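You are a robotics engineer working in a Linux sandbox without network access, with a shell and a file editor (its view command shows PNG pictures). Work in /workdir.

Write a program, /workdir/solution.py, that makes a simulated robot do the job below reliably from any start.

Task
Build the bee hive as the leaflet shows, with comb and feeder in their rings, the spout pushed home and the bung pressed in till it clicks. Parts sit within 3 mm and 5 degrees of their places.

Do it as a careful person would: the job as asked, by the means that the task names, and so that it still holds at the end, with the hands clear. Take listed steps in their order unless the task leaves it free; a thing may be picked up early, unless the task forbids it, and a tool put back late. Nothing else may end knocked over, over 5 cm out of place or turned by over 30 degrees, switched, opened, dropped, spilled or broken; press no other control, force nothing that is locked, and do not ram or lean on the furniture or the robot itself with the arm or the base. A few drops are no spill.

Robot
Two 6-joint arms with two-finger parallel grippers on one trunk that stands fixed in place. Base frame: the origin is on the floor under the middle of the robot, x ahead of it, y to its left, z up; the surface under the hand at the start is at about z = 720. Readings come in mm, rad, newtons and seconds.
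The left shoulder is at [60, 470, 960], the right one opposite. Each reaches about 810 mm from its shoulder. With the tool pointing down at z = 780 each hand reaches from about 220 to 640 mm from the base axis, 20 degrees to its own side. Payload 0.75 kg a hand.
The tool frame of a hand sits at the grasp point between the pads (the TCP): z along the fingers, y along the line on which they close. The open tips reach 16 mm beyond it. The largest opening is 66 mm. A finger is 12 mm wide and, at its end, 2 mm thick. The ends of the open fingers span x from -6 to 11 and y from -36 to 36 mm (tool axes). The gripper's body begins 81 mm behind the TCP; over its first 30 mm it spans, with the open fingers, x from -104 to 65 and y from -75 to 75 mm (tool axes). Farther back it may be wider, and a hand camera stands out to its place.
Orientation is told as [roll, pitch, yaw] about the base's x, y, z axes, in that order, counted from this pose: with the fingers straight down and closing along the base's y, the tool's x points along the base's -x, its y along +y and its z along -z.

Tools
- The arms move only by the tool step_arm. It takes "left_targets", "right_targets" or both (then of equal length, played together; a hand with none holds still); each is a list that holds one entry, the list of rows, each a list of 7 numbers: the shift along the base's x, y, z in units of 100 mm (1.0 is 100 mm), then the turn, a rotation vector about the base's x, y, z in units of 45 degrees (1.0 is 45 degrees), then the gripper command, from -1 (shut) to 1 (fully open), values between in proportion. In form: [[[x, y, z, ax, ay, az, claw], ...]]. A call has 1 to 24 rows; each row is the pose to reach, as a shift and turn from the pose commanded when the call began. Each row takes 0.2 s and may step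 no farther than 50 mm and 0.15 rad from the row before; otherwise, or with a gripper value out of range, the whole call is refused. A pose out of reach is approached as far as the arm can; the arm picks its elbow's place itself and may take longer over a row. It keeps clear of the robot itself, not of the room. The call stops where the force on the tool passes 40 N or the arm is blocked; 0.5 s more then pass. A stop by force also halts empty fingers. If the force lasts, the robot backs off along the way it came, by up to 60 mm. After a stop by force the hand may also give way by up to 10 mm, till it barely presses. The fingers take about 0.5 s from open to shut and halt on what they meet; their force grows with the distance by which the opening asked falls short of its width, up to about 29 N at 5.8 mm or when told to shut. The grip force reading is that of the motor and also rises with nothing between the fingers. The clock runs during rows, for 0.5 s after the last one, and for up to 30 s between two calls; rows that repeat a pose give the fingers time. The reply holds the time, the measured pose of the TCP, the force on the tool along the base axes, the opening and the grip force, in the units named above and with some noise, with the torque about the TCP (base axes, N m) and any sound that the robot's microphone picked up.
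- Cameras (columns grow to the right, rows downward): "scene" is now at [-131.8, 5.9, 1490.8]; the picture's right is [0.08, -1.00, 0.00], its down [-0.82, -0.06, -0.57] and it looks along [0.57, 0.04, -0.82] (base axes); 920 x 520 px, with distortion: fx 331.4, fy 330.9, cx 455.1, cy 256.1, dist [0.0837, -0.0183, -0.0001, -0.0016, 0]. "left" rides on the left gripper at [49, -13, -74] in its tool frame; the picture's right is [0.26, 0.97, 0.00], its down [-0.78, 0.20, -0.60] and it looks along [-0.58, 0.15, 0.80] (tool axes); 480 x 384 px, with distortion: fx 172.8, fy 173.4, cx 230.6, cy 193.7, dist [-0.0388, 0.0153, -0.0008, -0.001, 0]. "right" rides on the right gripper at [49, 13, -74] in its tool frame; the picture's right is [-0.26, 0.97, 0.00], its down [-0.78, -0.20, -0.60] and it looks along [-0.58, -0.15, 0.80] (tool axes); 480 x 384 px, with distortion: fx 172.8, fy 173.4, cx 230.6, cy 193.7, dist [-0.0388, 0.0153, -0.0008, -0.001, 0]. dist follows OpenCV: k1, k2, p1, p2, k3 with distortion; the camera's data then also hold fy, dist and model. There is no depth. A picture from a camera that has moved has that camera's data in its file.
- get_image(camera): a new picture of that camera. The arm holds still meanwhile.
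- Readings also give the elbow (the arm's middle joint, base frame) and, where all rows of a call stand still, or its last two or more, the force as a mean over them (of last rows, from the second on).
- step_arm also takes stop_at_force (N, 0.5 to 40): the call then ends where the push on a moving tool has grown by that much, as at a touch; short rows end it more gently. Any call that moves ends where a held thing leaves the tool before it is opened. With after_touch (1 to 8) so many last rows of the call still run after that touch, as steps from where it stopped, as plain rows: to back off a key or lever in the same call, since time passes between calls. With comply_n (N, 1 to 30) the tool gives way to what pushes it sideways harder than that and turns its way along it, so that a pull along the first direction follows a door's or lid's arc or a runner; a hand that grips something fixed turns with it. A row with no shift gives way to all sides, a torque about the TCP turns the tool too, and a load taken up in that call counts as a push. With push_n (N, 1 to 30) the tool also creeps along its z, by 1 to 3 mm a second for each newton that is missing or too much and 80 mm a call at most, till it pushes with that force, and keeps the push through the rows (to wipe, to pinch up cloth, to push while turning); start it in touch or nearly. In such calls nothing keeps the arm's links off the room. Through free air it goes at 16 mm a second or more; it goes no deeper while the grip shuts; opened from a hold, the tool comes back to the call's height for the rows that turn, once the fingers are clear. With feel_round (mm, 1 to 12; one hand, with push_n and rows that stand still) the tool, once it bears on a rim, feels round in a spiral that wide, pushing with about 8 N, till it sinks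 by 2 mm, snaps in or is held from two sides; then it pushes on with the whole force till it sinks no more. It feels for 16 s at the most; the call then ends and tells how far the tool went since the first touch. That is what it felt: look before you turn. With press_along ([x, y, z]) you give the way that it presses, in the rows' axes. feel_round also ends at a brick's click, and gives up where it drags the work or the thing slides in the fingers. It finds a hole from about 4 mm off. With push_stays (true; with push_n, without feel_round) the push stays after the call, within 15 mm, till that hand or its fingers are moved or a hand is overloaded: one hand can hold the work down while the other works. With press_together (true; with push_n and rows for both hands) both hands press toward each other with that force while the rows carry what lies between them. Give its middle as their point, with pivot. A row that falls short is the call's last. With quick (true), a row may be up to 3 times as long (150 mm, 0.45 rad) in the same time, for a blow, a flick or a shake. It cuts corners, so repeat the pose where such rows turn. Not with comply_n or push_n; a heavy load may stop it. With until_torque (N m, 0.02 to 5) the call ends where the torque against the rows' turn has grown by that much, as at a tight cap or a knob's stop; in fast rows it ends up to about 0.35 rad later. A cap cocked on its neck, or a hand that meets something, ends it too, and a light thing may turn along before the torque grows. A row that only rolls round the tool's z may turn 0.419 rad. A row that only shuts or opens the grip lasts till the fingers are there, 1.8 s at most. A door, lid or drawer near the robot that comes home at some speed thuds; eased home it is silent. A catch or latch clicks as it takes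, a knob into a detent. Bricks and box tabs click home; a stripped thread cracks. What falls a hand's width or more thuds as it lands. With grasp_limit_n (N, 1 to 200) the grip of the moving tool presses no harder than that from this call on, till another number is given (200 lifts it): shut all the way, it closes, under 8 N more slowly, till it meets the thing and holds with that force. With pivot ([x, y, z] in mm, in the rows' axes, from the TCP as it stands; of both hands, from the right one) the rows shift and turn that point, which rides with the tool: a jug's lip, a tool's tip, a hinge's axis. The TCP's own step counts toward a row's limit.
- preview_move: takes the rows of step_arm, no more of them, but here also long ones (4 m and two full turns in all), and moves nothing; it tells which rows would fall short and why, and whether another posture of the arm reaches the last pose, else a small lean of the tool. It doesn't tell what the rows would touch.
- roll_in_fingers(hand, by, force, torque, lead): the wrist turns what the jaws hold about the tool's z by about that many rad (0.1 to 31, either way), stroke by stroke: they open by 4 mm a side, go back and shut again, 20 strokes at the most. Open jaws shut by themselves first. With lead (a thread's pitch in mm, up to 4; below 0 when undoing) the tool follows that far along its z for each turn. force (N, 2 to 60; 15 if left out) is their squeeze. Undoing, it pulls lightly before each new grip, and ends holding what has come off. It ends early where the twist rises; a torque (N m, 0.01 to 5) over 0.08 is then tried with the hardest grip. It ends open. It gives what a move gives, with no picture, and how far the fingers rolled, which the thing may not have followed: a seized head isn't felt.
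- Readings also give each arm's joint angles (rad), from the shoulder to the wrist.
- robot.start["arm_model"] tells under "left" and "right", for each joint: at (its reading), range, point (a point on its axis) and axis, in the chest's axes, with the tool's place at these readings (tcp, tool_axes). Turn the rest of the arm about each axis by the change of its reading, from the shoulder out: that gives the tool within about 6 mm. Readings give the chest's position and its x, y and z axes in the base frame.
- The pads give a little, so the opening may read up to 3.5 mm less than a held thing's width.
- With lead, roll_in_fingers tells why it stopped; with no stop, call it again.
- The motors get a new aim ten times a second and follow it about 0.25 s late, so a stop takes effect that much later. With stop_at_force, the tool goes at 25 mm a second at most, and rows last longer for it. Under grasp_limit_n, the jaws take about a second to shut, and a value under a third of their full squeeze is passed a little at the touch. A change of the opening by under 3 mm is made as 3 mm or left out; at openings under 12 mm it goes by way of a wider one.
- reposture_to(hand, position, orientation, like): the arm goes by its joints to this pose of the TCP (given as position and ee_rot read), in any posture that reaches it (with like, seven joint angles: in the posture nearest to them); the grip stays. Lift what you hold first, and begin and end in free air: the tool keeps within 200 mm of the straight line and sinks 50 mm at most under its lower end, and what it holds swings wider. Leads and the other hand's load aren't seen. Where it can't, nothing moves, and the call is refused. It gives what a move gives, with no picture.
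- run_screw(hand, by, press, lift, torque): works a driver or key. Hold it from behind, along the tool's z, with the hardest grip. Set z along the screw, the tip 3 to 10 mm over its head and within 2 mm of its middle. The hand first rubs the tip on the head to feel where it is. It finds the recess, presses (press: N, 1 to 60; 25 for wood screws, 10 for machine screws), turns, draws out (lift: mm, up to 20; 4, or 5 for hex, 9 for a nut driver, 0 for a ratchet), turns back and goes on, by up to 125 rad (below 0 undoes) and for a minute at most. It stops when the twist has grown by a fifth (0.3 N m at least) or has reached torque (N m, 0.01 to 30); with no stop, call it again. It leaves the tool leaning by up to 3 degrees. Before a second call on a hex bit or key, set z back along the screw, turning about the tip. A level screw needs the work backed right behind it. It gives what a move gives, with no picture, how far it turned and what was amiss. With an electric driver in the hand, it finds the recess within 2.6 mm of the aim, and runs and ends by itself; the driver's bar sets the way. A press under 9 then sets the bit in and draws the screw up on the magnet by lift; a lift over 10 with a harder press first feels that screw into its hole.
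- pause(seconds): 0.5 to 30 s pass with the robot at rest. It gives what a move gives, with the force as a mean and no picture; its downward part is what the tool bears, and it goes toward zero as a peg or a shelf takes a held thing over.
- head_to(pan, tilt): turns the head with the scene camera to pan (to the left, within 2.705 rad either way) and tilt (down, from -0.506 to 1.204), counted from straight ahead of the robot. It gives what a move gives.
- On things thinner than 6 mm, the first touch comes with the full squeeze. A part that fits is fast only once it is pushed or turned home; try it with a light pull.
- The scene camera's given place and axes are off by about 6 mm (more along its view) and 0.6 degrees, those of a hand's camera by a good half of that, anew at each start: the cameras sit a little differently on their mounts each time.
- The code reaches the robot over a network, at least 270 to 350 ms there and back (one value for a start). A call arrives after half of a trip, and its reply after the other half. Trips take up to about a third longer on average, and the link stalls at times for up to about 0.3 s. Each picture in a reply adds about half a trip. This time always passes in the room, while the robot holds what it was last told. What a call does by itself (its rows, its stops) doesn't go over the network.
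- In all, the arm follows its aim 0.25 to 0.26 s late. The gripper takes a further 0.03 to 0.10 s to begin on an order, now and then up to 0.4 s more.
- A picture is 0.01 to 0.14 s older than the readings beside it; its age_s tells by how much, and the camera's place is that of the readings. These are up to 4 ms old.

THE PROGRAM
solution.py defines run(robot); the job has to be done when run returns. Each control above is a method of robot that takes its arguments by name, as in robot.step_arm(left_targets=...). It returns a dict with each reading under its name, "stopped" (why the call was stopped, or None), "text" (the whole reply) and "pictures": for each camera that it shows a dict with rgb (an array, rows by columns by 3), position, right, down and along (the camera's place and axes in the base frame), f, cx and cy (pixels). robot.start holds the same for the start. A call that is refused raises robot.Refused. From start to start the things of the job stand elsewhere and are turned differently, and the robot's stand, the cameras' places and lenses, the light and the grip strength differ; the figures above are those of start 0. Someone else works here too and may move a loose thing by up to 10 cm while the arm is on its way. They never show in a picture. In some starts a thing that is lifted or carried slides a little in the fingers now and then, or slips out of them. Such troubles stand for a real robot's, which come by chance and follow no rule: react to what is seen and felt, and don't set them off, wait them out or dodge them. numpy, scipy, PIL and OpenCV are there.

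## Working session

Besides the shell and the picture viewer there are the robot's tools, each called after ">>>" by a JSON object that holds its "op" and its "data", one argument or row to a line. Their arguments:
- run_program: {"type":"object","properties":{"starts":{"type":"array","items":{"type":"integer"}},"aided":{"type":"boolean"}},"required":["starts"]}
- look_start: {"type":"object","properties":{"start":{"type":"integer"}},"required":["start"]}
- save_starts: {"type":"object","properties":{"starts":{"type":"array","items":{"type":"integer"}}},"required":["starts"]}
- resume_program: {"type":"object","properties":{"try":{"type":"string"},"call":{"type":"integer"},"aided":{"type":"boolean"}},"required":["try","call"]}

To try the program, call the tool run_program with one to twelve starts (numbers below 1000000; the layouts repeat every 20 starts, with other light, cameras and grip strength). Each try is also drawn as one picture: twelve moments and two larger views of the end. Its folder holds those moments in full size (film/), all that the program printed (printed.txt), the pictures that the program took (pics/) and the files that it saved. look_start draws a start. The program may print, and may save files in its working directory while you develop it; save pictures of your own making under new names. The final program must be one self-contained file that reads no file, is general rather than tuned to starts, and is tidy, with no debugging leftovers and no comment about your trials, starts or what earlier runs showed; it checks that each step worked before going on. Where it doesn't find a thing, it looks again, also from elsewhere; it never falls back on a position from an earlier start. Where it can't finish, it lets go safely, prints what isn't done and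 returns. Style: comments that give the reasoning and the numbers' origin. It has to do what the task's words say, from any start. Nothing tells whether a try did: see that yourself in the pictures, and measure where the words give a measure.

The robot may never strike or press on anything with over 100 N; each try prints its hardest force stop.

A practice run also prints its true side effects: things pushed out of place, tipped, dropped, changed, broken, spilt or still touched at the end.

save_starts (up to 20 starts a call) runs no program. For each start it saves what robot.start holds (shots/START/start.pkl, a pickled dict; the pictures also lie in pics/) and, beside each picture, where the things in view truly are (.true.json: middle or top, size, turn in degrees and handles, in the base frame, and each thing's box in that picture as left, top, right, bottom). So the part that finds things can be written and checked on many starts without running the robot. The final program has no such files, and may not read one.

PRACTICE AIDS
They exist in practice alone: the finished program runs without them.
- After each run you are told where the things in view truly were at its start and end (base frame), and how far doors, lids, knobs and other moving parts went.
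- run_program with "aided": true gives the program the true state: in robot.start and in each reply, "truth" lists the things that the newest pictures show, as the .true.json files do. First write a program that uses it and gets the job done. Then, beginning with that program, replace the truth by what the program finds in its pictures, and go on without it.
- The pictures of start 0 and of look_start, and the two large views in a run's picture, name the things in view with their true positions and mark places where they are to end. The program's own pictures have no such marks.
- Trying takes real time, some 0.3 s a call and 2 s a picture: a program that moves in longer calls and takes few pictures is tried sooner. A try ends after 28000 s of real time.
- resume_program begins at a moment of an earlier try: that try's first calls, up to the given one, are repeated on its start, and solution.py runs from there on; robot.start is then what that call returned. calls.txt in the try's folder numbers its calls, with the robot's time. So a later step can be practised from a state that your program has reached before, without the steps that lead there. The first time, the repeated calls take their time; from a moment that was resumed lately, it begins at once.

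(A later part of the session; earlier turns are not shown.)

>>> {"op": "resume_program", "data": {
  "try": "040_start337",
  "call": 192,
  "aided": true
}}

```text
start 337: the program ran to its end; ended at 523 s after 43 calls; force stops 0; side effects: none; picture: runs/044_start337/film.png
truly, at the start (base frame, mm): hive floor middle [507.0, -79.0, 738.0], turned 89.0 degrees; wax comb middle [579.0, 233.0, 744.0], turned -5.0 degrees; blue brood frame middle [472.0, 339.0, 763.0], turned 2.0 degrees; entrance spout middle [387.0, 139.0, 739.0], turned -97.0 degrees; green riser frame middle [494.0, 92.0, 756.0], turned -103.0 degrees; yellow honey frame middle [566.0, -299.0, 753.0], turned -90.0 degrees; yellow honey frame middle [386.0, -448.0, 753.0], turned -38.0 degrees; orange feeder middle [646.0, -158.0, 734.0], turned 102.0 degrees; hive lid middle [567.0, -459.0, 744.0], turned -90.0 degrees; cork bung middle [447.0, -191.0, 734.0], turned 49.0 degrees; honey board middle [491.0, -379.0, 735.0], turned -90.0 degrees; brood board middle [483.0, 204.0, 735.0], turned -97.0 degrees
truly, at the end (base frame, mm): hive floor middle [400.0, -78.0, 738.0], turned -148.0 degrees; wax comb middle [408.0, -92.0, 762.0], turned -105.0 degrees; blue brood frame middle [407.0, -91.0, 781.0], turned -148.0 degrees; entrance spout middle [372.0, -33.0, 768.0], turned -149.0 degrees; green riser frame middle [408.0, -91.0, 834.0], turned -149.0 degrees; yellow honey frame middle [566.0, -299.0, 753.0], turned -90.0 degrees; yellow honey frame middle [386.0, -448.0, 753.0], turned -38.0 degrees; orange feeder middle [646.0, -158.0, 734.0], turned 102.0 degrees; hive lid middle [567.0, -459.0, 744.0], turned -90.0 degrees; cork bung middle [447.0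, -317.0, 742.0], turned 32.0 degrees; corn mill crank middle [510.0, -779.0, 905.0], turned to -0.0 degrees (shut 0.0, open 360.0); honey board middle [491.0, -379.0, 735.0], turned -90.0 degrees
truly, parts that move: corn mill crank turns from 0 (shut) to 360 (open) degrees: -0 at the start, -0 to -0 on the way, -0 at the end
Setback: the green frame has slid in the fingers
real 108 s, cpu 11 s, calls 235 | [235]   search scene bung [(0.39, [453.0, -318.0, 724.0], 1), (0.39, [453.0, -319.0, 724.0], 1)]
```

```bash
cd /workdir/dev; sed -n 60,90p mock.py; cat > k63.py <<'EOF'
from lib import *
# where does clear_site put things, from the table's front edge?
seen=set()
for d in sorted(glob.glob('/workdir/runs/0[34]*')):
    run=d.split('/')[-1]
    if run<'037' or run>'041' or not os.path.exists(d+'/log.pkl') or int(run.split('start')[1])%20 in seen: continue
    seen.add(int(run.split('start')[1])%20)
    j=job_at(run,1,0); w=j.world; out=[]; j.inspected=set(SHAPES); low,high=w.area()
    j.pick=lambda name,plan:None
    def sd(side,name,goal):
        out.append((name,round(w.pose(name)[0,3]-low[0]),'->',round(goal[0,3]-low[0]),round(norm(goal[:2,3]-j.site()[:2,3])),side[0])); w.local[name]=goal
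    j.set_down=sd; j.clear_site(); print(int(run.split('start')[1])%20,out,flush=True)
EOF
python3 k63.py
```

```text
        if nm in SHAPES and nm not in W: job.world.put(nm,*SEATS[nm],spread(1,1)); job.built.append(nm); continue
        for n in SEATS:
            if n not in W: job.inspected.add(n)
        try: job.overview(); step()
        except Exception as e:
            out.append('FAIL %s %s'%(i,e if isinstance(e,Setback) and not verbose else traceback.format_exc()[-900:])); break
        if i==0: job.world.P*=1e-3
        if i>=int(os.environ.get('LAST',99)): break
    print(s,'cpu %.0f sim %.0f calls %d pics %d'%(time.time()-t0,bot.t,bot.n,bot.pics),' '.join(out),flush=True)
COST=[]
_plan=Job.plan
def plan(*a,**k):
    r=_plan(*a,**k); COST.append(r.cost if r else -1); return r
Job.plan=plan
def extra(job,bot): pass
if __name__=='__main__':
    for s in map(int,sys.argv[1:]): go(s,len(sys.argv)==2)
8 [('bung', 41, '->', 59, 141, 'r')]
6 [('bung', 106, '->', 104, 171, 'r')]
14 [('feeder', 34, '->', 167, 180, 'l'), ('bung', 36, '->', 284, 244, 'r')]
0 [('feeder', 71, '->', 182, 170, 'l')]
1 [('bung', 119, '->', 254, 317, 'r')]
2 []
3 [('bung', 93, '->', 89, 174, 'r')]
4 [('feeder', 129, '->', 137, 230, 'r'), ('bung', 39, '->', 164, 189, 'r')]
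5 []
7 []
9 [('feeder', 39, '->', 92, 188, 'r')]
10 [('feeder', 42, '->', 137, 290, 'r')]
11 [('feeder', 124, '->', 77, 191, 'r')]
12 [('feeder', 74, '->', 257, 227, 'r')]
13 [('bung', 66, '->', 134, 170, 'r')]
15 [('bung', 54, '->', 149, 172, 'r')]
16 []
17 [('bung', 168, '->', 164, 233, 'r')]
18 []
19 [('feeder', 136, '->', 92, 188, 'r'), ('bung', 302, '->', 89, 277, 'r')]
```

```bash
cd /workdir/dev; cat > t.py <<'EOF'
from ed import *
sub('g_job.py','''away from the other parts and these points, first those near the site.

        Each is a list of the poses in which the part can rest there.
''','''away from the other parts and these points.

        First come those near the site, with room round them and not by the table's
        edge. Each is a list of the poses in which the part can rest there.
''')
sub('g_job.py','''                spots.append((norm(point - site) - 4 * min(room, 55), shift(*point)))
''','''                spots.append((norm(point - site) - 4 * (min(room, 55) + min(point[0] - low[0], 130)), shift(*point)))
''')
EOF
python3 t.py; python3 k63.py; awk 'length>120' ../src/*.py
```

```text
8 [('bung', 41, '->', 299, 254, 'r')]
6 [('bung', 106, '->', 149, 246, 'r')]
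14 [('feeder', 34, '->', 167, 254, 'l'), ('bung', 36, '->', 164, 179, 'l')]
0 [('feeder', 71, '->', 197, 231, 'l')]
1 [('bung', 119, '->', 149, 157, 'r')]
2 []
3 [('bung', 93, '->', 89, 174, 'r')]
4 [('feeder', 129, '->', 137, 185, 'r'), ('bung', 39, '->', 179, 193, 'r')]
5 []
7 []
9 [('feeder', 39, '->', 122, 155, 'r')]
10 [('feeder', 42, '->', 137, 290, 'r')]
11 [('feeder', 124, '->', 122, 170, 'r')]
12 [('feeder', 74, '->', 257, 227, 'r')]
13 [('bung', 66, '->', 134, 170, 'r')]
15 [('bung', 54, '->', 149, 172, 'r')]
16 []
17 [('bung', 168, '->', 164, 248, 'r')]
18 []
19 [('feeder', 136, '->', 137, 185, 'r'), ('bung', 302, '->', 134, 275, 'r')]
```

```bash
cd /workdir/dev; bash mock.sh | cut -c1-170 | grep -c -v "FAIL\|NOBACK"; grep "FAIL\|NOBACK" o1 o2 | cut -c1-300; cp -r ../src ../src_036; python3 mk.py
```

```text
20
```

>>> {"op": "run_program", "data": {
  "starts": [342,343,344,345,346,347,348,349,350,351,352,353],
  "aided": true
}}

```text
start 342: the program ran to its end; ended at 880 s after 384 calls; force stops 0; side effects: none; picture: runs/045_start342/film.png
truly, at the start (base frame, mm): hive floor middle [477.0, -47.0, 738.0], turned -110.0 degrees; wax comb middle [585.0, 308.0, 744.0], turned 74.0 degrees; blue brood frame middle [397.0, 325.0, 763.0], turned 44.0 degrees; entrance spout middle [402.0, 201.0, 739.0], turned -97.0 degrees; green riser frame middle [562.0, 177.0, 756.0], turned -97.0 degrees; yellow honey frame middle [553.0, -234.0, 753.0], turned -85.0 degrees; yellow honey frame middle [386.0, -499.0, 752.0], turned 6.0 degrees; orange feeder middle [612.0, -112.0, 734.0], turned -74.0 degrees; hive lid middle [566.0, -393.0, 744.0], turned -85.0 degrees; cork bung middle [393.0, -237.0, 742.0], turned -70.0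 degrees; honey board middle [485.0, -320.0, 735.0], turned -85.0 degrees; brood board middle [497.0, 265.0, 735.0], turned -97.0 degrees; corn mill crank middle [510.0, -729.0, 905.0], turned to -0.0 degrees (shut 0.0, open 360.0)
truly, at the end (base frame, mm): hive floor middle [398.0, -20.0, 738.0], turned -142.0 degrees; blue brood frame middle [406.0, -32.0, 781.0], turned -142.0 degrees; entrance spout middle [364.0, 22.0, 768.0], turned -143.0 degrees; green riser frame middle [407.0, -32.0, 834.0], turned -142.0 degrees; yellow honey frame middle [407.0, -33.0, 876.0], turned 38.0 degrees; yellow honey frame middle [407.0, -33.0, 916.0], turned -142.0 degrees; hive lid middle [407.0, -33.0, 947.0], turned -143.0 degrees; cork bung middle [407.0, -32.0, 949.0], turned -109.0 degrees; corn mill crank middle [510.0, -729.0, 905.0], turned to -0.0 degrees (shut 0.0, open 360.0); honey board middle [485.0, -320.0, 735.0], turned -85.0 degrees
truly, parts that move: corn mill crank turns from 0 (shut) to 360 (open) degrees: -0 at the start, -0 to -0 on the way, -0 at the end
Setback: the feeder is not where it was
The hive is built.
real 1174 s, cpu 103 s, calls 384 | [383]   miss bung [ 0.   0.1 -0.2] 0.40

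start 343: the program ran to its end; ended at 764 s after 351 calls; force stops 0; side effects: none; picture: runs/045_start343/film.png
truly, at the start (base frame, mm): hive floor middle [496.0, -38.0, 738.0], turned -20.0 degrees; wax comb middle [564.0, 322.0, 744.0], turned -179.0 degrees; blue brood frame middle [440.0, 357.0, 763.0], turned -118.0 degrees; entrance spout middle [399.0, 191.0, 739.0], turned -90.0 degrees; green riser frame middle [561.0, 186.0, 756.0], turned -90.0 degrees; yellow honey frame middle [566.0, -228.0, 753.0], turned -90.0 degrees; yellow honey frame middle [410.0, -327.0, 753.0], turned -96.0 degrees; orange feeder middle [499.0, -491.0, 734.0], turned -118.0 degrees; hive lid middle [565.0, -388.0, 744.0], turned -90.0 degrees; cork bung middle [375.0, -82.0, 734.0], turned 140.0 degrees; honey board middle [491.0, -307.0, 735.0], turned -90.0 degrees; brood board middle [486.0, 266.0, 735.0], turned -90.0 degrees
truly, at the end (base frame, mm): hive floor middle [391.0, -3.0, 738.0], turned -144.0 degrees; blue brood frame middle [399.0, -16.0, 781.0], turned -144.0 degrees; entrance spout middle [360.0, 40.0, 768.0], turned -144.0 degrees; green riser frame middle [399.0, -16.0, 834.0], turned -145.0 degrees; yellow honey frame middle [399.0, -16.0, 876.0], turned 35.0 degrees; yellow honey frame middle [398.0, -16.0, 916.0], turned 35.0 degrees; hive lid middle [398.0, -16.0, 947.0], turned 36.0 degrees; cork bung middle [398.0, -16.0, 949.0], turned -139.0 degrees; corn mill crank middle [510.0, -729.0, 905.0], turned to -0.0 degrees (shut 0.0, open 360.0)
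truly, parts that move: corn mill crank turns from 0 (shut) to 360 (open) degrees: -0 at the start, -0 to -0 on the way, -0 at the end
The hive is built.
real 1011 s, cpu 91 s, calls 351 | [350]   miss bung [ 0.1  0.1 -0.7] 0.21

start 344: the program ran to its end; ended at 822 s after 372 calls; force stops 0; side effects: none; picture: runs/045_start344/film.png
truly, at the start (base frame, mm): hive floor middle [413.0, -52.0, 738.0], turned 79.0 degrees; wax comb middle [573.0, 292.0, 744.0], turned -175.0 degrees; blue brood frame middle [395.0, 329.0, 763.0], turned 23.0 degrees; entrance spout middle [357.0, 177.0, 739.0], turned -95.0 degrees; green riser frame middle [477.0, 137.0, 756.0], turned -94.0 degrees; yellow honey frame middle [514.0, -255.0, 753.0], turned -173.0 degrees; yellow honey frame middle [356.0, -454.0, 753.0], turned -90.0 degrees; orange feeder middle [370.0, -172.0, 734.0], turned -176.0 degrees; hive lid middle [514.0, -455.0, 744.0], turned -90.0 degrees; cork bung middle [279.0, -101.0, 734.0], turned 81.0 degrees; honey board middle [440.0, -374.0, 735.0], turned -90.0 degrees; brood board middle [451.0, 244.0, 735.0], turned -95.0 degrees; bee hive leaflet middle [749.0, -131.0, 853.0], turned -88.0 degrees
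truly, at the end (base frame, mm): hive floor middle [363.0, -59.0, 738.0], turned -145.0 degrees; blue brood frame middle [371.0, -71.0, 781.0], turned -145.0 degrees; entrance spout middle [332.0, -15.0, 768.0], turned -145.0 degrees; green riser frame middle [371.0, -72.0, 834.0], turned -145.0 degrees; yellow honey frame middle [372.0, -72.0, 916.0], turned -145.0 degrees; yellow honey frame middle [372.0, -72.0, 876.0], turned 35.0 degrees; hive lid middle [373.0, -72.0, 947.0], turned 35.0 degrees; cork bung middle [373.0, -72.0, 949.0], turned 61.0 degrees; corn mill crank middle [460.0, -779.0, 905.0], turned to -0.0 degrees (shut 0.0, open 360.0); honey board middle [440.0, -374.0, 735.0], turned -90.0 degrees
truly, parts that move: corn mill crank turns from 0 (shut) to 360 (open) degrees: -0 at the start, -0 to -0 on the way, -0 at the end
The hive is built.
real 1122 s, cpu 89 s, calls 372 | [371]   miss bung [-0.   0.2 -0.6] 0.32

start 345: the program ran to its end; ended at 1208 s after 496 calls; force stops 0; side effects: none; picture: runs/045_start345/film.png
truly, at the start (base frame, mm): hive floor middle [498.0, 43.0, 738.0], turned 75.0 degrees; wax comb middle [595.0, 417.0, 744.0], turned -156.0 degrees; blue brood frame middle [400.0, 468.0, 762.0], turned -135.0 degrees; entrance spout middle [401.0, 228.0, 739.0], turned -87.0 degrees; green riser frame middle [538.0, 264.0, 756.0], turned 149.0 degrees; yellow honey frame middle [527.0, -134.0, 753.0], turned 161.0 degrees; yellow honey frame middle [375.0, -378.0, 753.0], turned 118.0 degrees; orange feeder middle [352.0, -78.0, 742.0], turned 75.0 degrees; hive lid middle [563.0, -319.0, 744.0], turned 75.0 degrees; cork bung middle [342.0, -177.0, 742.0], turned 103.0 degrees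; brood board middle [484.0, 308.0, 735.0], turned -87.0 degrees; honey board middle [493.0, -222.0, 735.0], turned -90.0 degrees
truly, at the end (base frame, mm): hive floor middle [394.0, 47.0, 738.0], turned -139.0 degrees; blue brood frame middle [403.0, 36.0, 781.0], turned -139.0 degrees; entrance spout middle [358.0, 87.0, 768.0], turned -139.0 degrees; green riser frame middle [403.0, 36.0, 834.0], turned 41.0 degrees; yellow honey frame middle [404.0, 36.0, 876.0], turned -139.0 degrees; yellow honey frame middle [404.0, 35.0, 916.0], turned 41.0 degrees; hive lid middle [403.0, 35.0, 947.0], turned 42.0 degrees; cork bung middle [403.0, 35.0, 949.0], turned -55.0 degrees; corn mill crank middle [510.0, -629.0, 905.0], turned to -0.0 degrees (shut 0.0, open 360.0); brood board middle [484.0, 308.0, 735.0], turned -86.0 degrees
truly, parts that move: corn mill crank turns from 0 (shut) to 360 (open) degrees: -0 at the start, -0 to -0 on the way, -0 at the end
Setback: the fingers missed the floor
Setback: the fingers missed the floor
Setback: the left arm stopped in row 8 (left hand): the held thing left the tool; the commanded pose is now the measured one
Setback: the right arm stopped in row 6 (right hand): the held thing left the tool; the commanded pose is now the measured one
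Setback: the right arm stopped in row 12 (right hand): the held thing left the tool; the commanded pose is now the measured one
The hive is built.
real 1492 s, cpu 212 s, calls 496 | [495]   miss bung [-0.1  0.1 -0.5] 0.14

start 346: the program ran to its end; ended at 811 s after 363 calls; force stops 0; side effects: none; picture: runs/045_start346/film.png
truly, at the start (base frame, mm): hive floor middle [534.0, -64.0, 738.0], turned -77.0 degrees; wax comb middle [597.0, 294.0, 744.0], turned 86.0 degrees; blue brood frame middle [360.0, 377.0, 762.0], turned 7.0 degrees; entrance spout middle [410.0, 174.0, 739.0], turned -89.0 degrees; green riser frame middle [572.0, 172.0, 756.0], turned -89.0 degrees; yellow honey frame middle [559.0, -261.0, 753.0], turned -94.0 degrees; yellow honey frame middle [389.0, -394.0, 753.0], turned 80.0 degrees; orange feeder middle [346.0, -280.0, 742.0], turned -75.0 degrees; hive lid middle [549.0, -421.0, 744.0], turned -94.0 degrees; cork bung middle [386.0, -98.0, 734.0], turned -8.0 degrees; honey board middle [479.0, -336.0, 735.0], turned -94.0 degrees; brood board middle [496.0, 251.0, 735.0], turned -89.0 degrees
truly, at the end (base frame, mm): hive floor middle [396.0, -34.0, 738.0], turned -143.0 degrees; blue brood frame middle [405.0, -45.0, 781.0], turned -143.0 degrees; entrance spout middle [364.0, 10.0, 768.0], turned -143.0 degrees; green riser frame middle [405.0, -44.0, 834.0], turned -143.0 degrees; yellow honey frame middle [405.0, -44.0, 876.0], turned -143.0 degrees; yellow honey frame middle [406.0, -44.0, 916.0], turned -143.0 degrees; hive lid middle [407.0, -44.0, 947.0], turned 37.0 degrees; cork bung middle [407.0, -44.0, 949.0], turned 30.0 degrees; corn mill crank middle [510.0, -729.0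, 905.0], turned to -0.0 degrees (shut 0.0, open 360.0); honey board middle [479.0, -336.0, 735.0], turned -94.0 degrees
truly, parts that move: corn mill crank turns from 0 (shut) to 360 (open) degrees: -0 at the start, -0 to -0 on the way, -0 at the end
The hive is built.
real 1119 s, cpu 85 s, calls 363 | [362]   miss bung [ 0.   0.1 -0.2] 0.11

start 347: the program ran to its end; ended at 838 s after 370 calls; force stops 0; side effects: none; picture: runs/045_start347/film.png
truly, at the start (base frame, mm): hive floor middle [507.0, -42.0, 738.0], turned 29.0 degrees; wax comb middle [603.0, 289.0, 744.0], turned 19.0 degrees; blue brood frame middle [395.0, 275.0, 763.0], turned -60.0 degrees; entrance spout middle [414.0, 150.0, 739.0], turned -87.0 degrees; green riser frame middle [576.0, 153.0, 756.0], turned -87.0 degrees; yellow honey frame middle [570.0, -235.0, 753.0], turned -90.0 degrees; yellow honey frame middle [412.0, -395.0, 753.0], turned -90.0 degrees; orange feeder middle [345.0, -194.0, 742.0], turned 92.0 degrees; hive lid middle [570.0, -395.0, 744.0], turned -90.0 degrees; cork bung middle [310.0, -392.0, 734.0], turned -150.0 degrees; honey board middle [495.0, -315.0, 735.0], turned -90.0 degrees; brood board middle [497.0, 230.0, 735.0], turned -87.0 degrees
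truly, at the end (base frame, mm): hive floor middle [409.0, -31.0, 738.0], turned -145.0 degrees; blue brood frame middle [418.0, -44.0, 781.0], turned -145.0 degrees; entrance spout middle [378.0, 12.0, 767.0], turned -145.0 degrees; green riser frame middle [417.0, -44.0, 834.0], turned -144.0 degrees; yellow honey frame middle [418.0, -44.0, 916.0], turned 36.0 degrees; yellow honey frame middle [418.0, -44.0, 876.0], turned 36.0 degrees; hive lid middle [418.0, -44.0, 947.0], turned 36.0 degrees; cork bung middle [418.0, -44.0, 949.0], turned 10.0 degrees; corn mill crank middle [510.0, -729.0, 905.0], turned to -0.0 degrees (shut 0.0, open 360.0); honey board middle [495.0, -315.0, 735.0], turned -90.0 degrees
truly, parts that move: corn mill crank turns from 0 (shut) to 360 (open) degrees: -0 at the start, -0 to -0 on the way, -0 at the end
The hive is built.
real 1088 s, cpu 91 s, calls 370 | [369]   miss bung [ 0.1  0.2 -0.6] 0.23

start 348: the program ran to its end; ended at 927 s after 411 calls; force stops 0; side effects: none; picture: runs/045_start348/film.png
truly, at the start (base frame, mm): hive floor middle [511.0, -92.0, 738.0], turned 154.0 degrees; wax comb middle [570.0, 260.0, 744.0], turned -120.0 degrees; blue brood frame middle [396.0, 310.0, 763.0], turned 171.0 degrees; entrance spout middle [390.0, 149.0, 739.0], turned -99.0 degrees; green riser frame middle [553.0, 141.0, 756.0], turned 161.0 degrees; yellow honey frame middle [571.0, -332.0, 753.0], turned -88.0 degrees; yellow honey frame middle [420.0, -498.0, 753.0], turned -88.0 degrees; orange feeder middle [678.0, -165.0, 734.0], turned 82.0 degrees; hive lid middle [586.0, -553.0, 744.0], turned 3.0 degrees; cork bung middle [329.0, -109.0, 734.0], turned -179.0 degrees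; brood board middle [488.0, 211.0, 735.0], turned -99.0 degrees; honey board middle [499.0, -415.0, 735.0], turned -88.0 degrees
truly, at the end (base frame, mm): hive floor middle [405.0, -93.0, 738.0], turned -146.0 degrees; blue brood frame middle [413.0, -105.0, 781.0], turned -146.0 degrees; entrance spout middle [375.0, -48.0, 768.0], turned -146.0 degrees; green riser frame middle [413.0, -105.0, 834.0], turned 34.0 degrees; yellow honey frame middle [413.0, -105.0, 916.0], turned -146.0 degrees; yellow honey frame middle [412.0, -105.0, 876.0], turned 34.0 degrees; hive lid middle [413.0, -105.0, 947.0], turned 34.0 degrees; cork bung middle [413.0, -105.0, 949.0], turned -180.0 degrees; corn mill crank middle [510.0, -779.0, 905.0], turned to -0.0 degrees (shut 0.0, open 360.0); honey board middle [499.0, -415.0, 735.0], turned -88.0 degrees
truly, parts that move: corn mill crank turns from 0 (shut) to 360 (open) degrees: -0 at the start, -0 to -0 on the way, -0 at the end; mailer left inner wall turns from 90 (shut) to 0 (open) degrees: 0 at the start, 0 to 0 on the way, 0 at the end
Setback: the right arm stopped in row 14 (right hand): the held thing left the tool; the commanded pose is now the measured one
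The hive is built.
real 1140 s, cpu 104 s, calls 411 | [410]   miss bung [ 0.1 -0.1 -0.4] 0.23

start 349: the program ran to its end; ended at 772 s after 356 calls; force stops 0; side effects: none; picture: runs/045_start349/film.png
truly, at the start (base frame, mm): hive floor middle [552.0, -5.0, 738.0], turned -58.0 degrees; wax comb middle [597.0, 346.0, 744.0], turned -91.0 degrees; blue brood frame middle [425.0, 335.0, 763.0], turned -69.0 degrees; entrance spout middle [433.0, 192.0, 739.0], turned -91.0 degrees; green riser frame middle [595.0, 186.0, 756.0], turned -91.0 degrees; yellow honey frame middle [581.0, -223.0, 753.0], turned -93.0 degrees; yellow honey frame middle [381.0, -393.0, 753.0], turned -159.0 degrees; orange feeder middle [347.0, -87.0, 734.0], turned 172.0 degrees; hive lid middle [563.0, -396.0, 744.0], turned 84.0 degrees; cork bung middle [491.0, -156.0, 742.0], turned 168.0 degrees; honey board middle [502.0, -299.0, 735.0], turned -93.0 degrees; brood board middle [521.0, 267.0, 735.0], turned -91.0 degrees
truly, at the end (base frame, mm): hive floor middle [417.0, -13.0, 738.0], turned -143.0 degrees; blue brood frame middle [427.0, -25.0, 781.0], turned -143.0 degrees; entrance spout middle [386.0, 29.0, 768.0], turned -143.0 degrees; green riser frame middle [427.0, -25.0, 834.0], turned -143.0 degrees; yellow honey frame middle [427.0, -25.0, 876.0], turned -143.0 degrees; yellow honey frame middle [427.0, -25.0, 916.0], turned 37.0 degrees; hive lid middle [428.0, -25.0, 947.0], turned 37.0 degrees; cork bung middle [428.0, -25.0, 949.0], turned 127.0 degrees; corn mill crank middle [510.0, -729.0, 905.0], turned to -0.0 degrees (shut 0.0, open 360.0)
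truly, parts that move: corn mill crank turns from 0 (shut) to 360 (open) degrees: -0 at the start, -0 to -0 on the way, -0 at the end
The hive is built.
real 1021 s, cpu 85 s, calls 356 | [355]   miss bung [-0.  -0.1 -0.5] 0.12

start 350: the program ran to its end; ended at 849 s after 385 calls; force stops 0; side effects: none; picture: runs/045_start350/film.png
truly, at the start (base frame, mm): hive floor middle [489.0, -1.0, 738.0], turned 86.0 degrees; wax comb middle [578.0, 329.0, 744.0], turned 156.0 degrees; blue brood frame middle [410.0, 319.0, 763.0], turned 11.0 degrees; entrance spout middle [400.0, 194.0, 739.0], turned -90.0 degrees; green riser frame middle [523.0, 153.0, 756.0], turned -180.0 degrees; yellow honey frame middle [565.0, -234.0, 753.0], turned -88.0 degrees; yellow honey frame middle [379.0, -440.0, 753.0], turned 86.0 degrees; orange feeder middle [326.0, -67.0, 734.0], turned -73.0 degrees; hive lid middle [570.0, -394.0, 744.0], turned -88.0 degrees; cork bung middle [382.0, -186.0, 742.0], turned 116.0 degrees; honey board middle [492.0, -316.0, 735.0], turned -88.0 degrees; brood board middle [487.0, 269.0, 735.0], turned -90.0 degrees
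truly, at the end (base frame, mm): hive floor middle [396.0, -10.0, 738.0], turned -145.0 degrees; blue brood frame middle [404.0, -21.0, 781.0], turned -145.0 degrees; entrance spout middle [365.0, 35.0, 768.0], turned -145.0 degrees; green riser frame middle [404.0, -21.0, 834.0], turned -145.0 degrees; yellow honey frame middle [405.0, -20.0, 916.0], turned 35.0 degrees; yellow honey frame middle [404.0, -20.0, 876.0], turned -145.0 degrees; hive lid middle [405.0, -20.0, 947.0], turned 35.0 degrees; cork bung middle [405.0, -20.0, 949.0], turned 76.0 degrees; corn mill crank middle [510.0, -729.0, 905.0], turned to -0.0 degrees (shut 0.0, open 360.0); honey board middle [492.0, -316.0, 735.0], turned -88.0 degrees
truly, parts that move: corn mill crank turns from 0 (shut) to 360 (open) degrees: -0 at the start, -0 to -0 on the way, -0 at the end
The hive is built.
real 1104 s, cpu 86 s, calls 385 | [384]   miss bung [-0.1  0.2 -0.4] 0.12

start 351: the program ran to its end; ended at 867 s after 396 calls; force stops 0; side effects: none; picture: runs/045_start351/film.png
truly, at the start (base frame, mm): hive floor middle [549.0, -8.0, 738.0], turned 87.0 degrees; wax comb middle [592.0, 303.0, 744.0], turned 57.0 degrees; blue brood frame middle [536.0, 427.0, 761.0], turned -85.0 degrees; entrance spout middle [422.0, 162.0, 739.0], turned -85.0 degrees; green riser frame middle [584.0, 171.0, 756.0], turned -85.0 degrees; yellow honey frame middle [506.0, -248.0, 753.0], turned 179.0 degrees; yellow honey frame middle [413.0, -403.0, 753.0], turned -88.0 degrees; orange feeder middle [417.0, -86.0, 734.0], turned 120.0 degrees; hive lid middle [572.0, -489.0, 742.0], turned -10.0 degrees; cork bung middle [636.0, -129.0, 734.0], turned 94.0 degrees; brood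 board middle [502.0, 244.0, 735.0], turned -85.0 degrees; honey board middle [494.0, -320.0, 735.0], turned -88.0 degrees
truly, at the end (base frame, mm): hive floor middle [404.0, -28.0, 738.0], turned -144.0 degrees; blue brood frame middle [413.0, -40.0, 781.0], turned -144.0 degrees; entrance spout middle [373.0, 16.0, 768.0], turned -144.0 degrees; green riser frame middle [412.0, -41.0, 834.0], turned -145.0 degrees; yellow honey frame middle [412.0, -42.0, 916.0], turned -145.0 degrees; yellow honey frame middle [412.0, -41.0, 876.0], turned 35.0 degrees; hive lid middle [412.0, -42.0, 947.0], turned 35.0 degrees; cork bung middle [412.0, -42.0, 949.0], turned 93.0 degrees; corn mill crank middle [510.0, -729.0, 905.0], turned to -0.0 degrees (shut 0.0, open 360.0); honey board middle [493.0, -321.0, 735.0], turned -88.0 degrees
truly, parts that move: corn mill crank turns from 0 (shut) to 360 (open) degrees: -0 at the start, -0 to -0 on the way, -0 at the end
Setback: the right arm stopped in row 24 (right hand): the held thing left the tool; the commanded pose is now the measured one
The hive is built.
real 1117 s, cpu 91 s, calls 396 | [395]   miss bung [ 0.1  0.1 -0.9] 0.43

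start 352: the program ran to its end; ended at 867 s after 376 calls; force stops 0; side effects: none; picture: runs/045_start352/film.png
truly, at the start (base frame, mm): hive floor middle [553.0, -52.0, 738.0], turned -80.0 degrees; wax comb middle [628.0, 258.0, 744.0], turned 99.0 degrees; blue brood frame middle [412.0, 363.0, 762.0], turned 93.0 degrees; entrance spout middle [425.0, 120.0, 739.0], turned -91.0 degrees; green riser frame middle [587.0, 113.0, 756.0], turned -91.0 degrees; yellow honey frame middle [402.0, -293.0, 753.0], turned 161.0 degrees; yellow honey frame middle [398.0, -559.0, 753.0], turned 87.0 degrees; orange feeder middle [366.0, -121.0, 734.0], turned 28.0 degrees; hive lid middle [563.0, -482.0, 744.0], turned -90.0 degrees; cork bung middle [565.0, -191.0, 734.0], turned -162.0 degrees; honey board middle [487.0, -403.0, 735.0], turned -90.0 degrees; brood board middle [513.0, 194.0, 735.0], turned -91.0 degrees; corn mill crank middle [510.0, -779.0, 905.0], turned to -0.0 degrees (shut 0.0, open 360.0)
truly, at the end (base frame, mm): hive floor middle [410.0, -92.0, 738.0], turned -148.0 degrees; blue brood frame middle [418.0, -106.0, 781.0], turned -148.0 degrees; entrance spout middle [381.0, -48.0, 768.0], turned -148.0 degrees; green riser frame middle [418.0, -106.0, 834.0], turned -148.0 degrees; yellow honey frame middle [419.0, -106.0, 876.0], turned -148.0 degrees; yellow honey frame middle [419.0, -106.0, 916.0], turned -148.0 degrees; hive lid middle [420.0, -106.0, 947.0], turned -148.0 degrees; cork bung middle [420.0, -106.0, 949.0], turned -159.0 degrees; corn mill crank middle [510.0, -779.0, 905.0], turned to -0.0 degrees (shut 0.0, open 360.0); honey board middle [487.0, -403.0, 735.0], turned -90.0 degrees
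truly, parts that move: corn mill crank turns from 0 (shut) to 360 (open) degrees: -0 at the start, -0 to -0 on the way, -0 at the end
Setback: the lid is not where it was
The hive is built.
real 1102 s, cpu 97 s, calls 376 | [375]   miss bung [ 0.  -0.1 -0.5] 0.11

start 353: the program ran to its end; ended at 889 s after 382 calls; force stops 0; side effects: none; picture: runs/045_start353/film.png
truly, at the start (base frame, mm): hive floor middle [414.0, -176.0, 738.0], turned 90.0 degrees; wax comb middle [523.0, 247.0, 744.0], turned -92.0 degrees; blue brood frame middle [341.0, 245.0, 763.0], turned -70.0 degrees; entrance spout middle [364.0, 50.0, 739.0], turned -88.0 degrees; green riser frame middle [526.0, 50.0, 756.0], turned -88.0 degrees; yellow honey frame middle [494.0, -348.0, 753.0], turned -84.0 degrees; yellow honey frame middle [351.0, -580.0, 753.0], turned 119.0 degrees; orange feeder middle [389.0, -382.0, 742.0], turned -119.0 degrees; hive lid middle [511.0, -508.0, 744.0], turned -84.0 degrees; cork bung middle [297.0, -143.0, 734.0], turned 76.0 degrees; brood board middle [449.0, 128.0, 735.0], turned -88.0 degrees; honey board middle [428.0, -436.0, 735.0], turned -84.0 degrees
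truly, at the end (base frame, mm): hive floor middle [353.0, -142.0, 738.0], turned -156.0 degrees; blue brood frame middle [358.0, -156.0, 781.0], turned -157.0 degrees; entrance spout middle [331.0, -93.0, 768.0], turned -157.0 degrees; green riser frame middle [358.0, -155.0, 834.0], turned -157.0 degrees; yellow honey frame middle [359.0, -154.0, 916.0], turned 23.0 degrees; yellow honey frame middle [358.0, -155.0, 876.0], turned -157.0 degrees; hive lid middle [359.0, -154.0, 947.0], turned 23.0 degrees; cork bung middle [359.0, -154.0, 949.0], turned 152.0 degrees; honey board middle [428.0, -436.0, 735.0], turned -84.0 degrees; corn mill crank middle [460.0, -829.0, 905.0], turned to -0.0 degrees (shut 0.0, open 360.0)
truly, parts that move: corn mill crank turns from 0 (shut) to 360 (open) degrees: -0 at the start, -0 to -0 on the way, -0 at the end
The hive is built.
real 1157 s, cpu 116 s, calls 382 | [381]   miss bung [-0.1  0.2 -0.3] 0.22
```

```bash
cd /workdir/dev; ./n.sh 045_start345 30 110 | cut -c1-150 | head -40; sed -i "s#runs/0\[34\]\*#runs/045*#" k62.py; python3 k62.py; grep -h CRASH ../runs/045*/notes.txt | head
```

```text
[35]   search scene bung [(0.32, [342.0, -176.0, 724.0], 1), (0.32, [341.0, -175.0, 724.0], 1)]
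[35] === step 1 clear_site t=107 cpu=27
[36]   search scene comb [(0.39, [593.0, 421.0, 724.0], 1), (0.39, [593.0, 421.0, 724.0], 1)]
[36]   search scene bung [(0.33, [342.0, -176.0, 724.0], 1), (0.32, [341.0, -175.0, 724.0], 1)]
[36] === step 2 lay_floor t=107 cpu=28
[36]   miss floor [-60.9  44.1  -0.1] 144.17
[36] drag left z [-0.16 -0.06 -0.98] to [404.  46. 720.] 74.85 -140.98
[42]   settle left False [ 0.8 -1.   0.7]
[44] grip left (0, 200) 0.00 25.50
[44] SETBACK the fingers missed the floor
[46] grip left (13.5,) 14.00 0.40
[49]   search scene comb [(0.39, [591.0, 423.0, 724.0], 1), (0.39, [591.0, 423.0, 724.0], 1)]
[49]   search scene bung [(0.32, [341.0, -175.0, 724.0], 1), (0.32, [343.0, -176.0, 724.0], 1)]
[49] === step 2 lay_floor t=135 cpu=29
[51]   miss floor [-61.   45.3  -0.5] 144.26
[51] drag left z [-0.16 -0.06 -0.98] to [404.  46. 720.] 74.76 -140.98
[57]   settle left False [ 1.6 -1.2 -0.9]
[59] grip left (0, 200) 0.00 25.60
[59] SETBACK the fingers missed the floor
[61] grip left (13.5,) 13.80 0.00
[64]   search scene comb [(0.4, [593.0, 421.0, 724.0], 1), (0.4, [593.0, 421.0, 724.0], 1)]
[64]   search scene bung [(0.33, [342.0, -177.0, 724.0], 1), (0.33, [341.0, -175.0, 724.0], 1)]
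[64] === step 2 lay_floor t=166 cpu=31
[66]   miss floor [-71.1  56.9  -1. ] 144.03
[66] drag left z [-0.13 -0.11 -0.98] to [404.  46. 720.] 74.99 -140.98
[73] grip left (0, 200) 59.10 32.90
[76] grip left (66.0,) 66.00 0.10
[80]   miss floor [3.4 3.4 0.2] 2.43
[82]   search scene comb [(0.37, [593.0, 421.0, 724.0], 1), (0.37, [591.0, 422.0, 724.0], 1)]
[82]   search scene bung [(0.32, [343.0, -176.0, 724.0], 1), (0.31, [342.0, -177.0, 724.0], 1)]
[82] === step 3 ('comb',) t=211 cpu=34
[84]   miss comb [187.6 378.3 -17.1] 0.32
[84] plan comb left 0.05 G [ 2.  0. 26.] z [ 0.17  0.   -0.98] goal [589. 420. 728.]
[84] plan comb left 0.05 G [ 2.  0. 26.] z [ 0.17  0.   -0.98] goal [403.  41. 746.]
[91] grip left (0, 200) 46.90 33.20
[101]   to_go comb [ 0.4 -0.4  1.3]
[102]   to_go comb [ 0.4 -0.3  0.6]
[103]   miss comb [ 0.2 -0.4  0.6] 0.10
[104] grip left (60.4,) 59.80 0.10
[107]   miss comb [-0.9  0.2 -0.9] 2.72
[(('blue frame', True), 13), (('bung', True), 19), (('comb', True), 12), (('feeder', True), 19), (('first yellow frame', True), 13), (('green frame', True), 12), (('lid', True), 13), (('second yellow frame', True), 12), (('spout', True), 12)]
```

```bash
cd /workdir; sed -n 1,75p src/a_geom.py; cat src/b_shapes.py | sed -n 100,210p
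```

```text
"""Builds the bee hive of the leaflet with two soft arms and three cameras.

The arms' readings are off by millimetres and degrees, while the pegs and holes
leave about a millimetre. So the program keeps one running estimate (a Kalman
filter) of the arms' errors, the cameras' mounts and every part's pose, and
feeds it by fitting the parts' known edges to the pictures. One hand carries a
part while the other hand's camera watches the joint from the side.

Lengths are in mm. A pose is a 4 x 4 matrix, a twist is (shift, rotation vector).
"""
import collections
import contextlib
import copy
import functools
import itertools

import cv2
import numpy as np
from numpy.lib.stride_tricks import sliding_window_view

DEG = np.pi / 180
X, Y, Z = np.eye(3)
TABLE_Z = 720.0
SIDES = ('left', 'right')


class Setback(Exception):
    """A step went wrong in a way that another attempt may mend."""


class NoWay(Setback):
    """An arm has no clear way. It has not moved."""


# ---------------------------------------------------------------- geometry

def first(items):
    return items[0]


def norm(v):
    return np.sqrt(np.einsum('...i,...i', v, v, dtype=float))


def unit(v):
    return v / (norm(v)[..., None] + 1e-12)


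def rot(vector):
    return cv2.Rodrigues(np.asarray(vector, float))[0]


def rotvec(R):
    return cv2.Rodrigues(np.ascontiguousarray(R))[0].ravel()


def pose(R=np.eye(3), p=0):
    T = np.eye(4)
    T[:3, :3], T[:3, 3] = R, p
    return T


def shift(x, y, z):
    return pose(p=(x, y, z))


def turn(axis, degrees):
    return pose(rot(axis * degrees * DEG))


def inv(T):
    return pose(T[:3, :3].T, -T[:3, :3].T @ T[:3, 3])


def apply(T, points):
                    along = Z + slope * out
                    rows.append(np.c_[(x, y, z0) + r0 * out + rise * along,
                                      np.tile(unit(along), (len(rise), 1))])
        rows = np.vstack(rows)
        return rows[~self.body.hide(rows[:, :3], eye)]


def pegs(z):
    """Solids, edges and cones of the two pegs, whose tops are chamfered."""
    xs, neck = (-PEG_X, PEG_X), z + PEG_H - 1.4
    return ([post(x, 0, PEG_R, z, neck) for x in xs] + [post(x, 0, 2.6, neck, z + PEG_H) for x in xs],
            [circle(x, 0, height, PEG_R) for x in xs for height in (z, neck)],
            [(x, 0, PEG_R, z, PEG_R, neck) for x in xs])


def frame_shape(paint, h, inside=()):
    solids, edges, cones = pegs(h)
    solids += [box(s * INNER, s * HALF, -HALF, HALF, 0, h) for s in (-1, 1)]
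    solids += [box(-HALF, HALF, s * INNER, s * HALF, 0, h) for s in (-1, 1)]
    edges += list(inside)
    colours = []
    # The paint stops 1.5 mm short of the wood's edges and stands 0.3 mm proud.
    # Where a painted face shows, the paint's rim is the clearer edge, except at
    # a corner that stands against the background.
    x, y, z0, z1 = HALF - 1.2, -HALF - 0.3, 1.4, h - 1.7
    for angle in (0, 90, 180, 270):
        side = [line((-x, y, z1), (x, y, z1), -Y),
                line((-HALF, -HALF, h), (HALF, -HALF, h), Y),
                line((-INNER, -INNER, h), (INNER, -INNER, h))]
        for s in (-1, 1):
            side += [line((s * x, y, z0), (s * x, y, z1), s * X),
                     line((s * HALF, -HALF, 0), (s * HALF, -HALF, h), -s * X),
                     line((s * 9, y, z0), (s * x, y, z0), -Y)]
        if paint == 'blue' and angle == 0:
            # The entrance lies in a bare patch, 21 wide and 32.4 high.
            side += [line((s * 10.6, y, z0), (s * 10.6, y, 32.4), -Y, 4) for s in (-1, 1)]
            side += [line((-10.6, y, 32.4), (10.6, y, 32.4), -Y, 4),
                     moved(shift(0, -HALF, HOLE_Z) @ turn(X, 90), circle(0, 0, 0, 7.4, Z))]
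        T = turn(Z, angle)
        edges.append(moved(T, np.vstack(side)))
        face = grid((-50, -35, -20, 20, 35, 50), [y], (0.3 * h, 0.7 * h))
        colours += [(paint, moved(T, spots(face, -Y))),
                    ('wood', moved(T, spots(grid((-30, 30), [-PEG_X], [h]), Z)))]
    if paint == 'blue':
        return Shape(solids, edges, colours, cones, range(0, 90, 9), (90, 180, 270), levels=[h + 5])
    solids.append(box(-INNER, INNER, -INNER, INNER, 0, 5))
    return Shape(solids, edges, colours, cones, range(0, 90, 9), (90,), levels=[5, h + 5])


def floor_shape():
    """The origin is under the ring; the landing board adds 30 mm in front."""
    solids, edges, cones = pegs(FLOOR_H)
    plate = box(-HALF, HALF, -HALF - 30, HALF, 14, FLOOR_H)
    solids += [plate, box(-HALF + 6, HALF - 6, -HALF - 25, HALF - 5, 0, 14)]
    edges += [box_edges(plate, 5)] + ring_edges(27, 31, FLOOR_H, FLOOR_H + 5)
    top = grid((-52, -38, 38, 52), (-65, -40, -15, 20, 50), [FLOOR_H])
    return Shape(solids, edges, [('wood', spots(top, Z))], cones, range(0, 180, 9), (180,),
                 levels=[FLOOR_H + 2])


def lid_shape():
    solids = [box(-HALF, HALF, -HALF, HALF, 0, LID_H)]
    solids += [box(-HALF, HALF, s * 41, s * 57.5, LID_H, 31.5) for s in (-1, 1)]
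    edges = [box_edges(solid) for solid in solids]
    edges += [circle(0, 0, LID_H, 9.45)] + [circle(x, 0, LID_H, 4.5) for x in (-PEG_X, PEG_X)]
    xs = (-50, -30, 30, 50)
    colours = [('red', spots(grid(xs + (-10, 10), (-49, 49), [31.5]), Z)),
               ('pink', spots(grid(xs, (-18, 18), [LID_H]), Z))]
    return Shape(solids, edges, colours, yaws=range(0, 180, 9), levels=[LID_H])


def round_shape(colour, tiers, extra=(), slants=(0,), usually_lies=False, **more):
    """A turned part from its tiers (r0, z0, r1, z1).

    It may stand, be upturned, or lie with its x up and its axis dipping by one of the slants.
    """
    edges = [circle(0, 0, z, r) for r, z in np.unique(np.reshape(tiers, (-1, 2)), axis=0)]
    faces = [ring_spots(max(r0, r1), z0 + (z1 - z0) * s)
             for r0, z0, r1, z1 in tiers for s in (0.3, 0.7)]
    (foot_r, foot, _, _), (_, _, top_r, top) = tiers[0], tiers[-1]
    faces += [ring_spots(0.6 * top_r, top, Z), ring_spots(0.6 * foot_r, foot, -Z)]
    tipped = [turn(Y, -90 - slant) @ shift(0, 0, -(foot + top) / 2) for slant in slants]
    rests = [np.eye(4), *(shift(0, 0, -apply(T, np.vstack(edges)[:, :3])[:, 2].min()) @ T for T in tipped),
             shift(0, 0, foot + top) @ turn(Y, 180)]
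    solids = [post(0, 0, (r0 + r1) / 2, z0, z1) for r0, z0, r1, z1 in tiers]
    solids += [post(0, 0, above[0] - 1, below[3] - 1, above[1] + 1) for below, above in zip(tiers, tiers[1:])
               if above[1] > below[3]]
    return Shape(solids, edges + list(extra), [(colour, np.vstack(faces))],
                 [(0, 0, *tier) for tier in tiers], rests=rests[usually_lies:], **more)


def board_shape():
    """A parts board. Its rim, along +y, is on the far side from the robot."""
    solids = [box(-150, 150, -155, 155, 0, BOARD_H), box(-150, 150, 147, 155, 0, 30)]
    top = grid((-138, -70, 0, 70, 138), (-143, -70, 0, 60, 115), [BOARD_H])
    return Shape(solids, [box_edges(solid, 16) for solid in solids],
                 [('grey', spots(top, Z))], yaws=range(-105, -74, 5))


def fingertips_shape():
    """The open fingers' outlines in the tool's frame, as the hands' cameras see them."""
    edges, dark = [], []
    for s in (-1, 1):
        a, b = np.array([8.65, s * 33.1, 16.05]), np.array([-1.5, s * 32.9, 15.7])
        edges += [line(a, b, step=1.3), line(a, a + (7.65, s * 14.45, -36), step=3),
                  line(b, b + (-6.25, s * 1.5, -20), step=2.5)]
        dark += [(3.5 + x * (3 + 0.2 * k), s * 33, 14 - k) for x in (-1, 1) for k in (0, 6, 12)]
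    return Shape([box(0, 1, 0, 1, -200, -199)], edges, [('black', spots(np.array(dark), -Z))])


# A tint is (log green/red, log blue/red, log brightness). Each picture is shifted
```

```bash
cd /workdir; ls; wc -l src/*.py; diff -r src src_036 && echo same
```

```text
dev
pics
runs
shots
solution.py
src
src_022
src_024
src_025
src_026
src_027
src_028
src_029
src_030
src_031
src_032
src_033
src_034
src_035
src_036
start0
   171 src/a_geom.py
   257 src/b_shapes.py
   206 src/c_vision.py
    91 src/d_arm.py
   372 src/e_world.py
   396 src/f_rig.py
  1071 src/g_job.py
  2564 total
same
```

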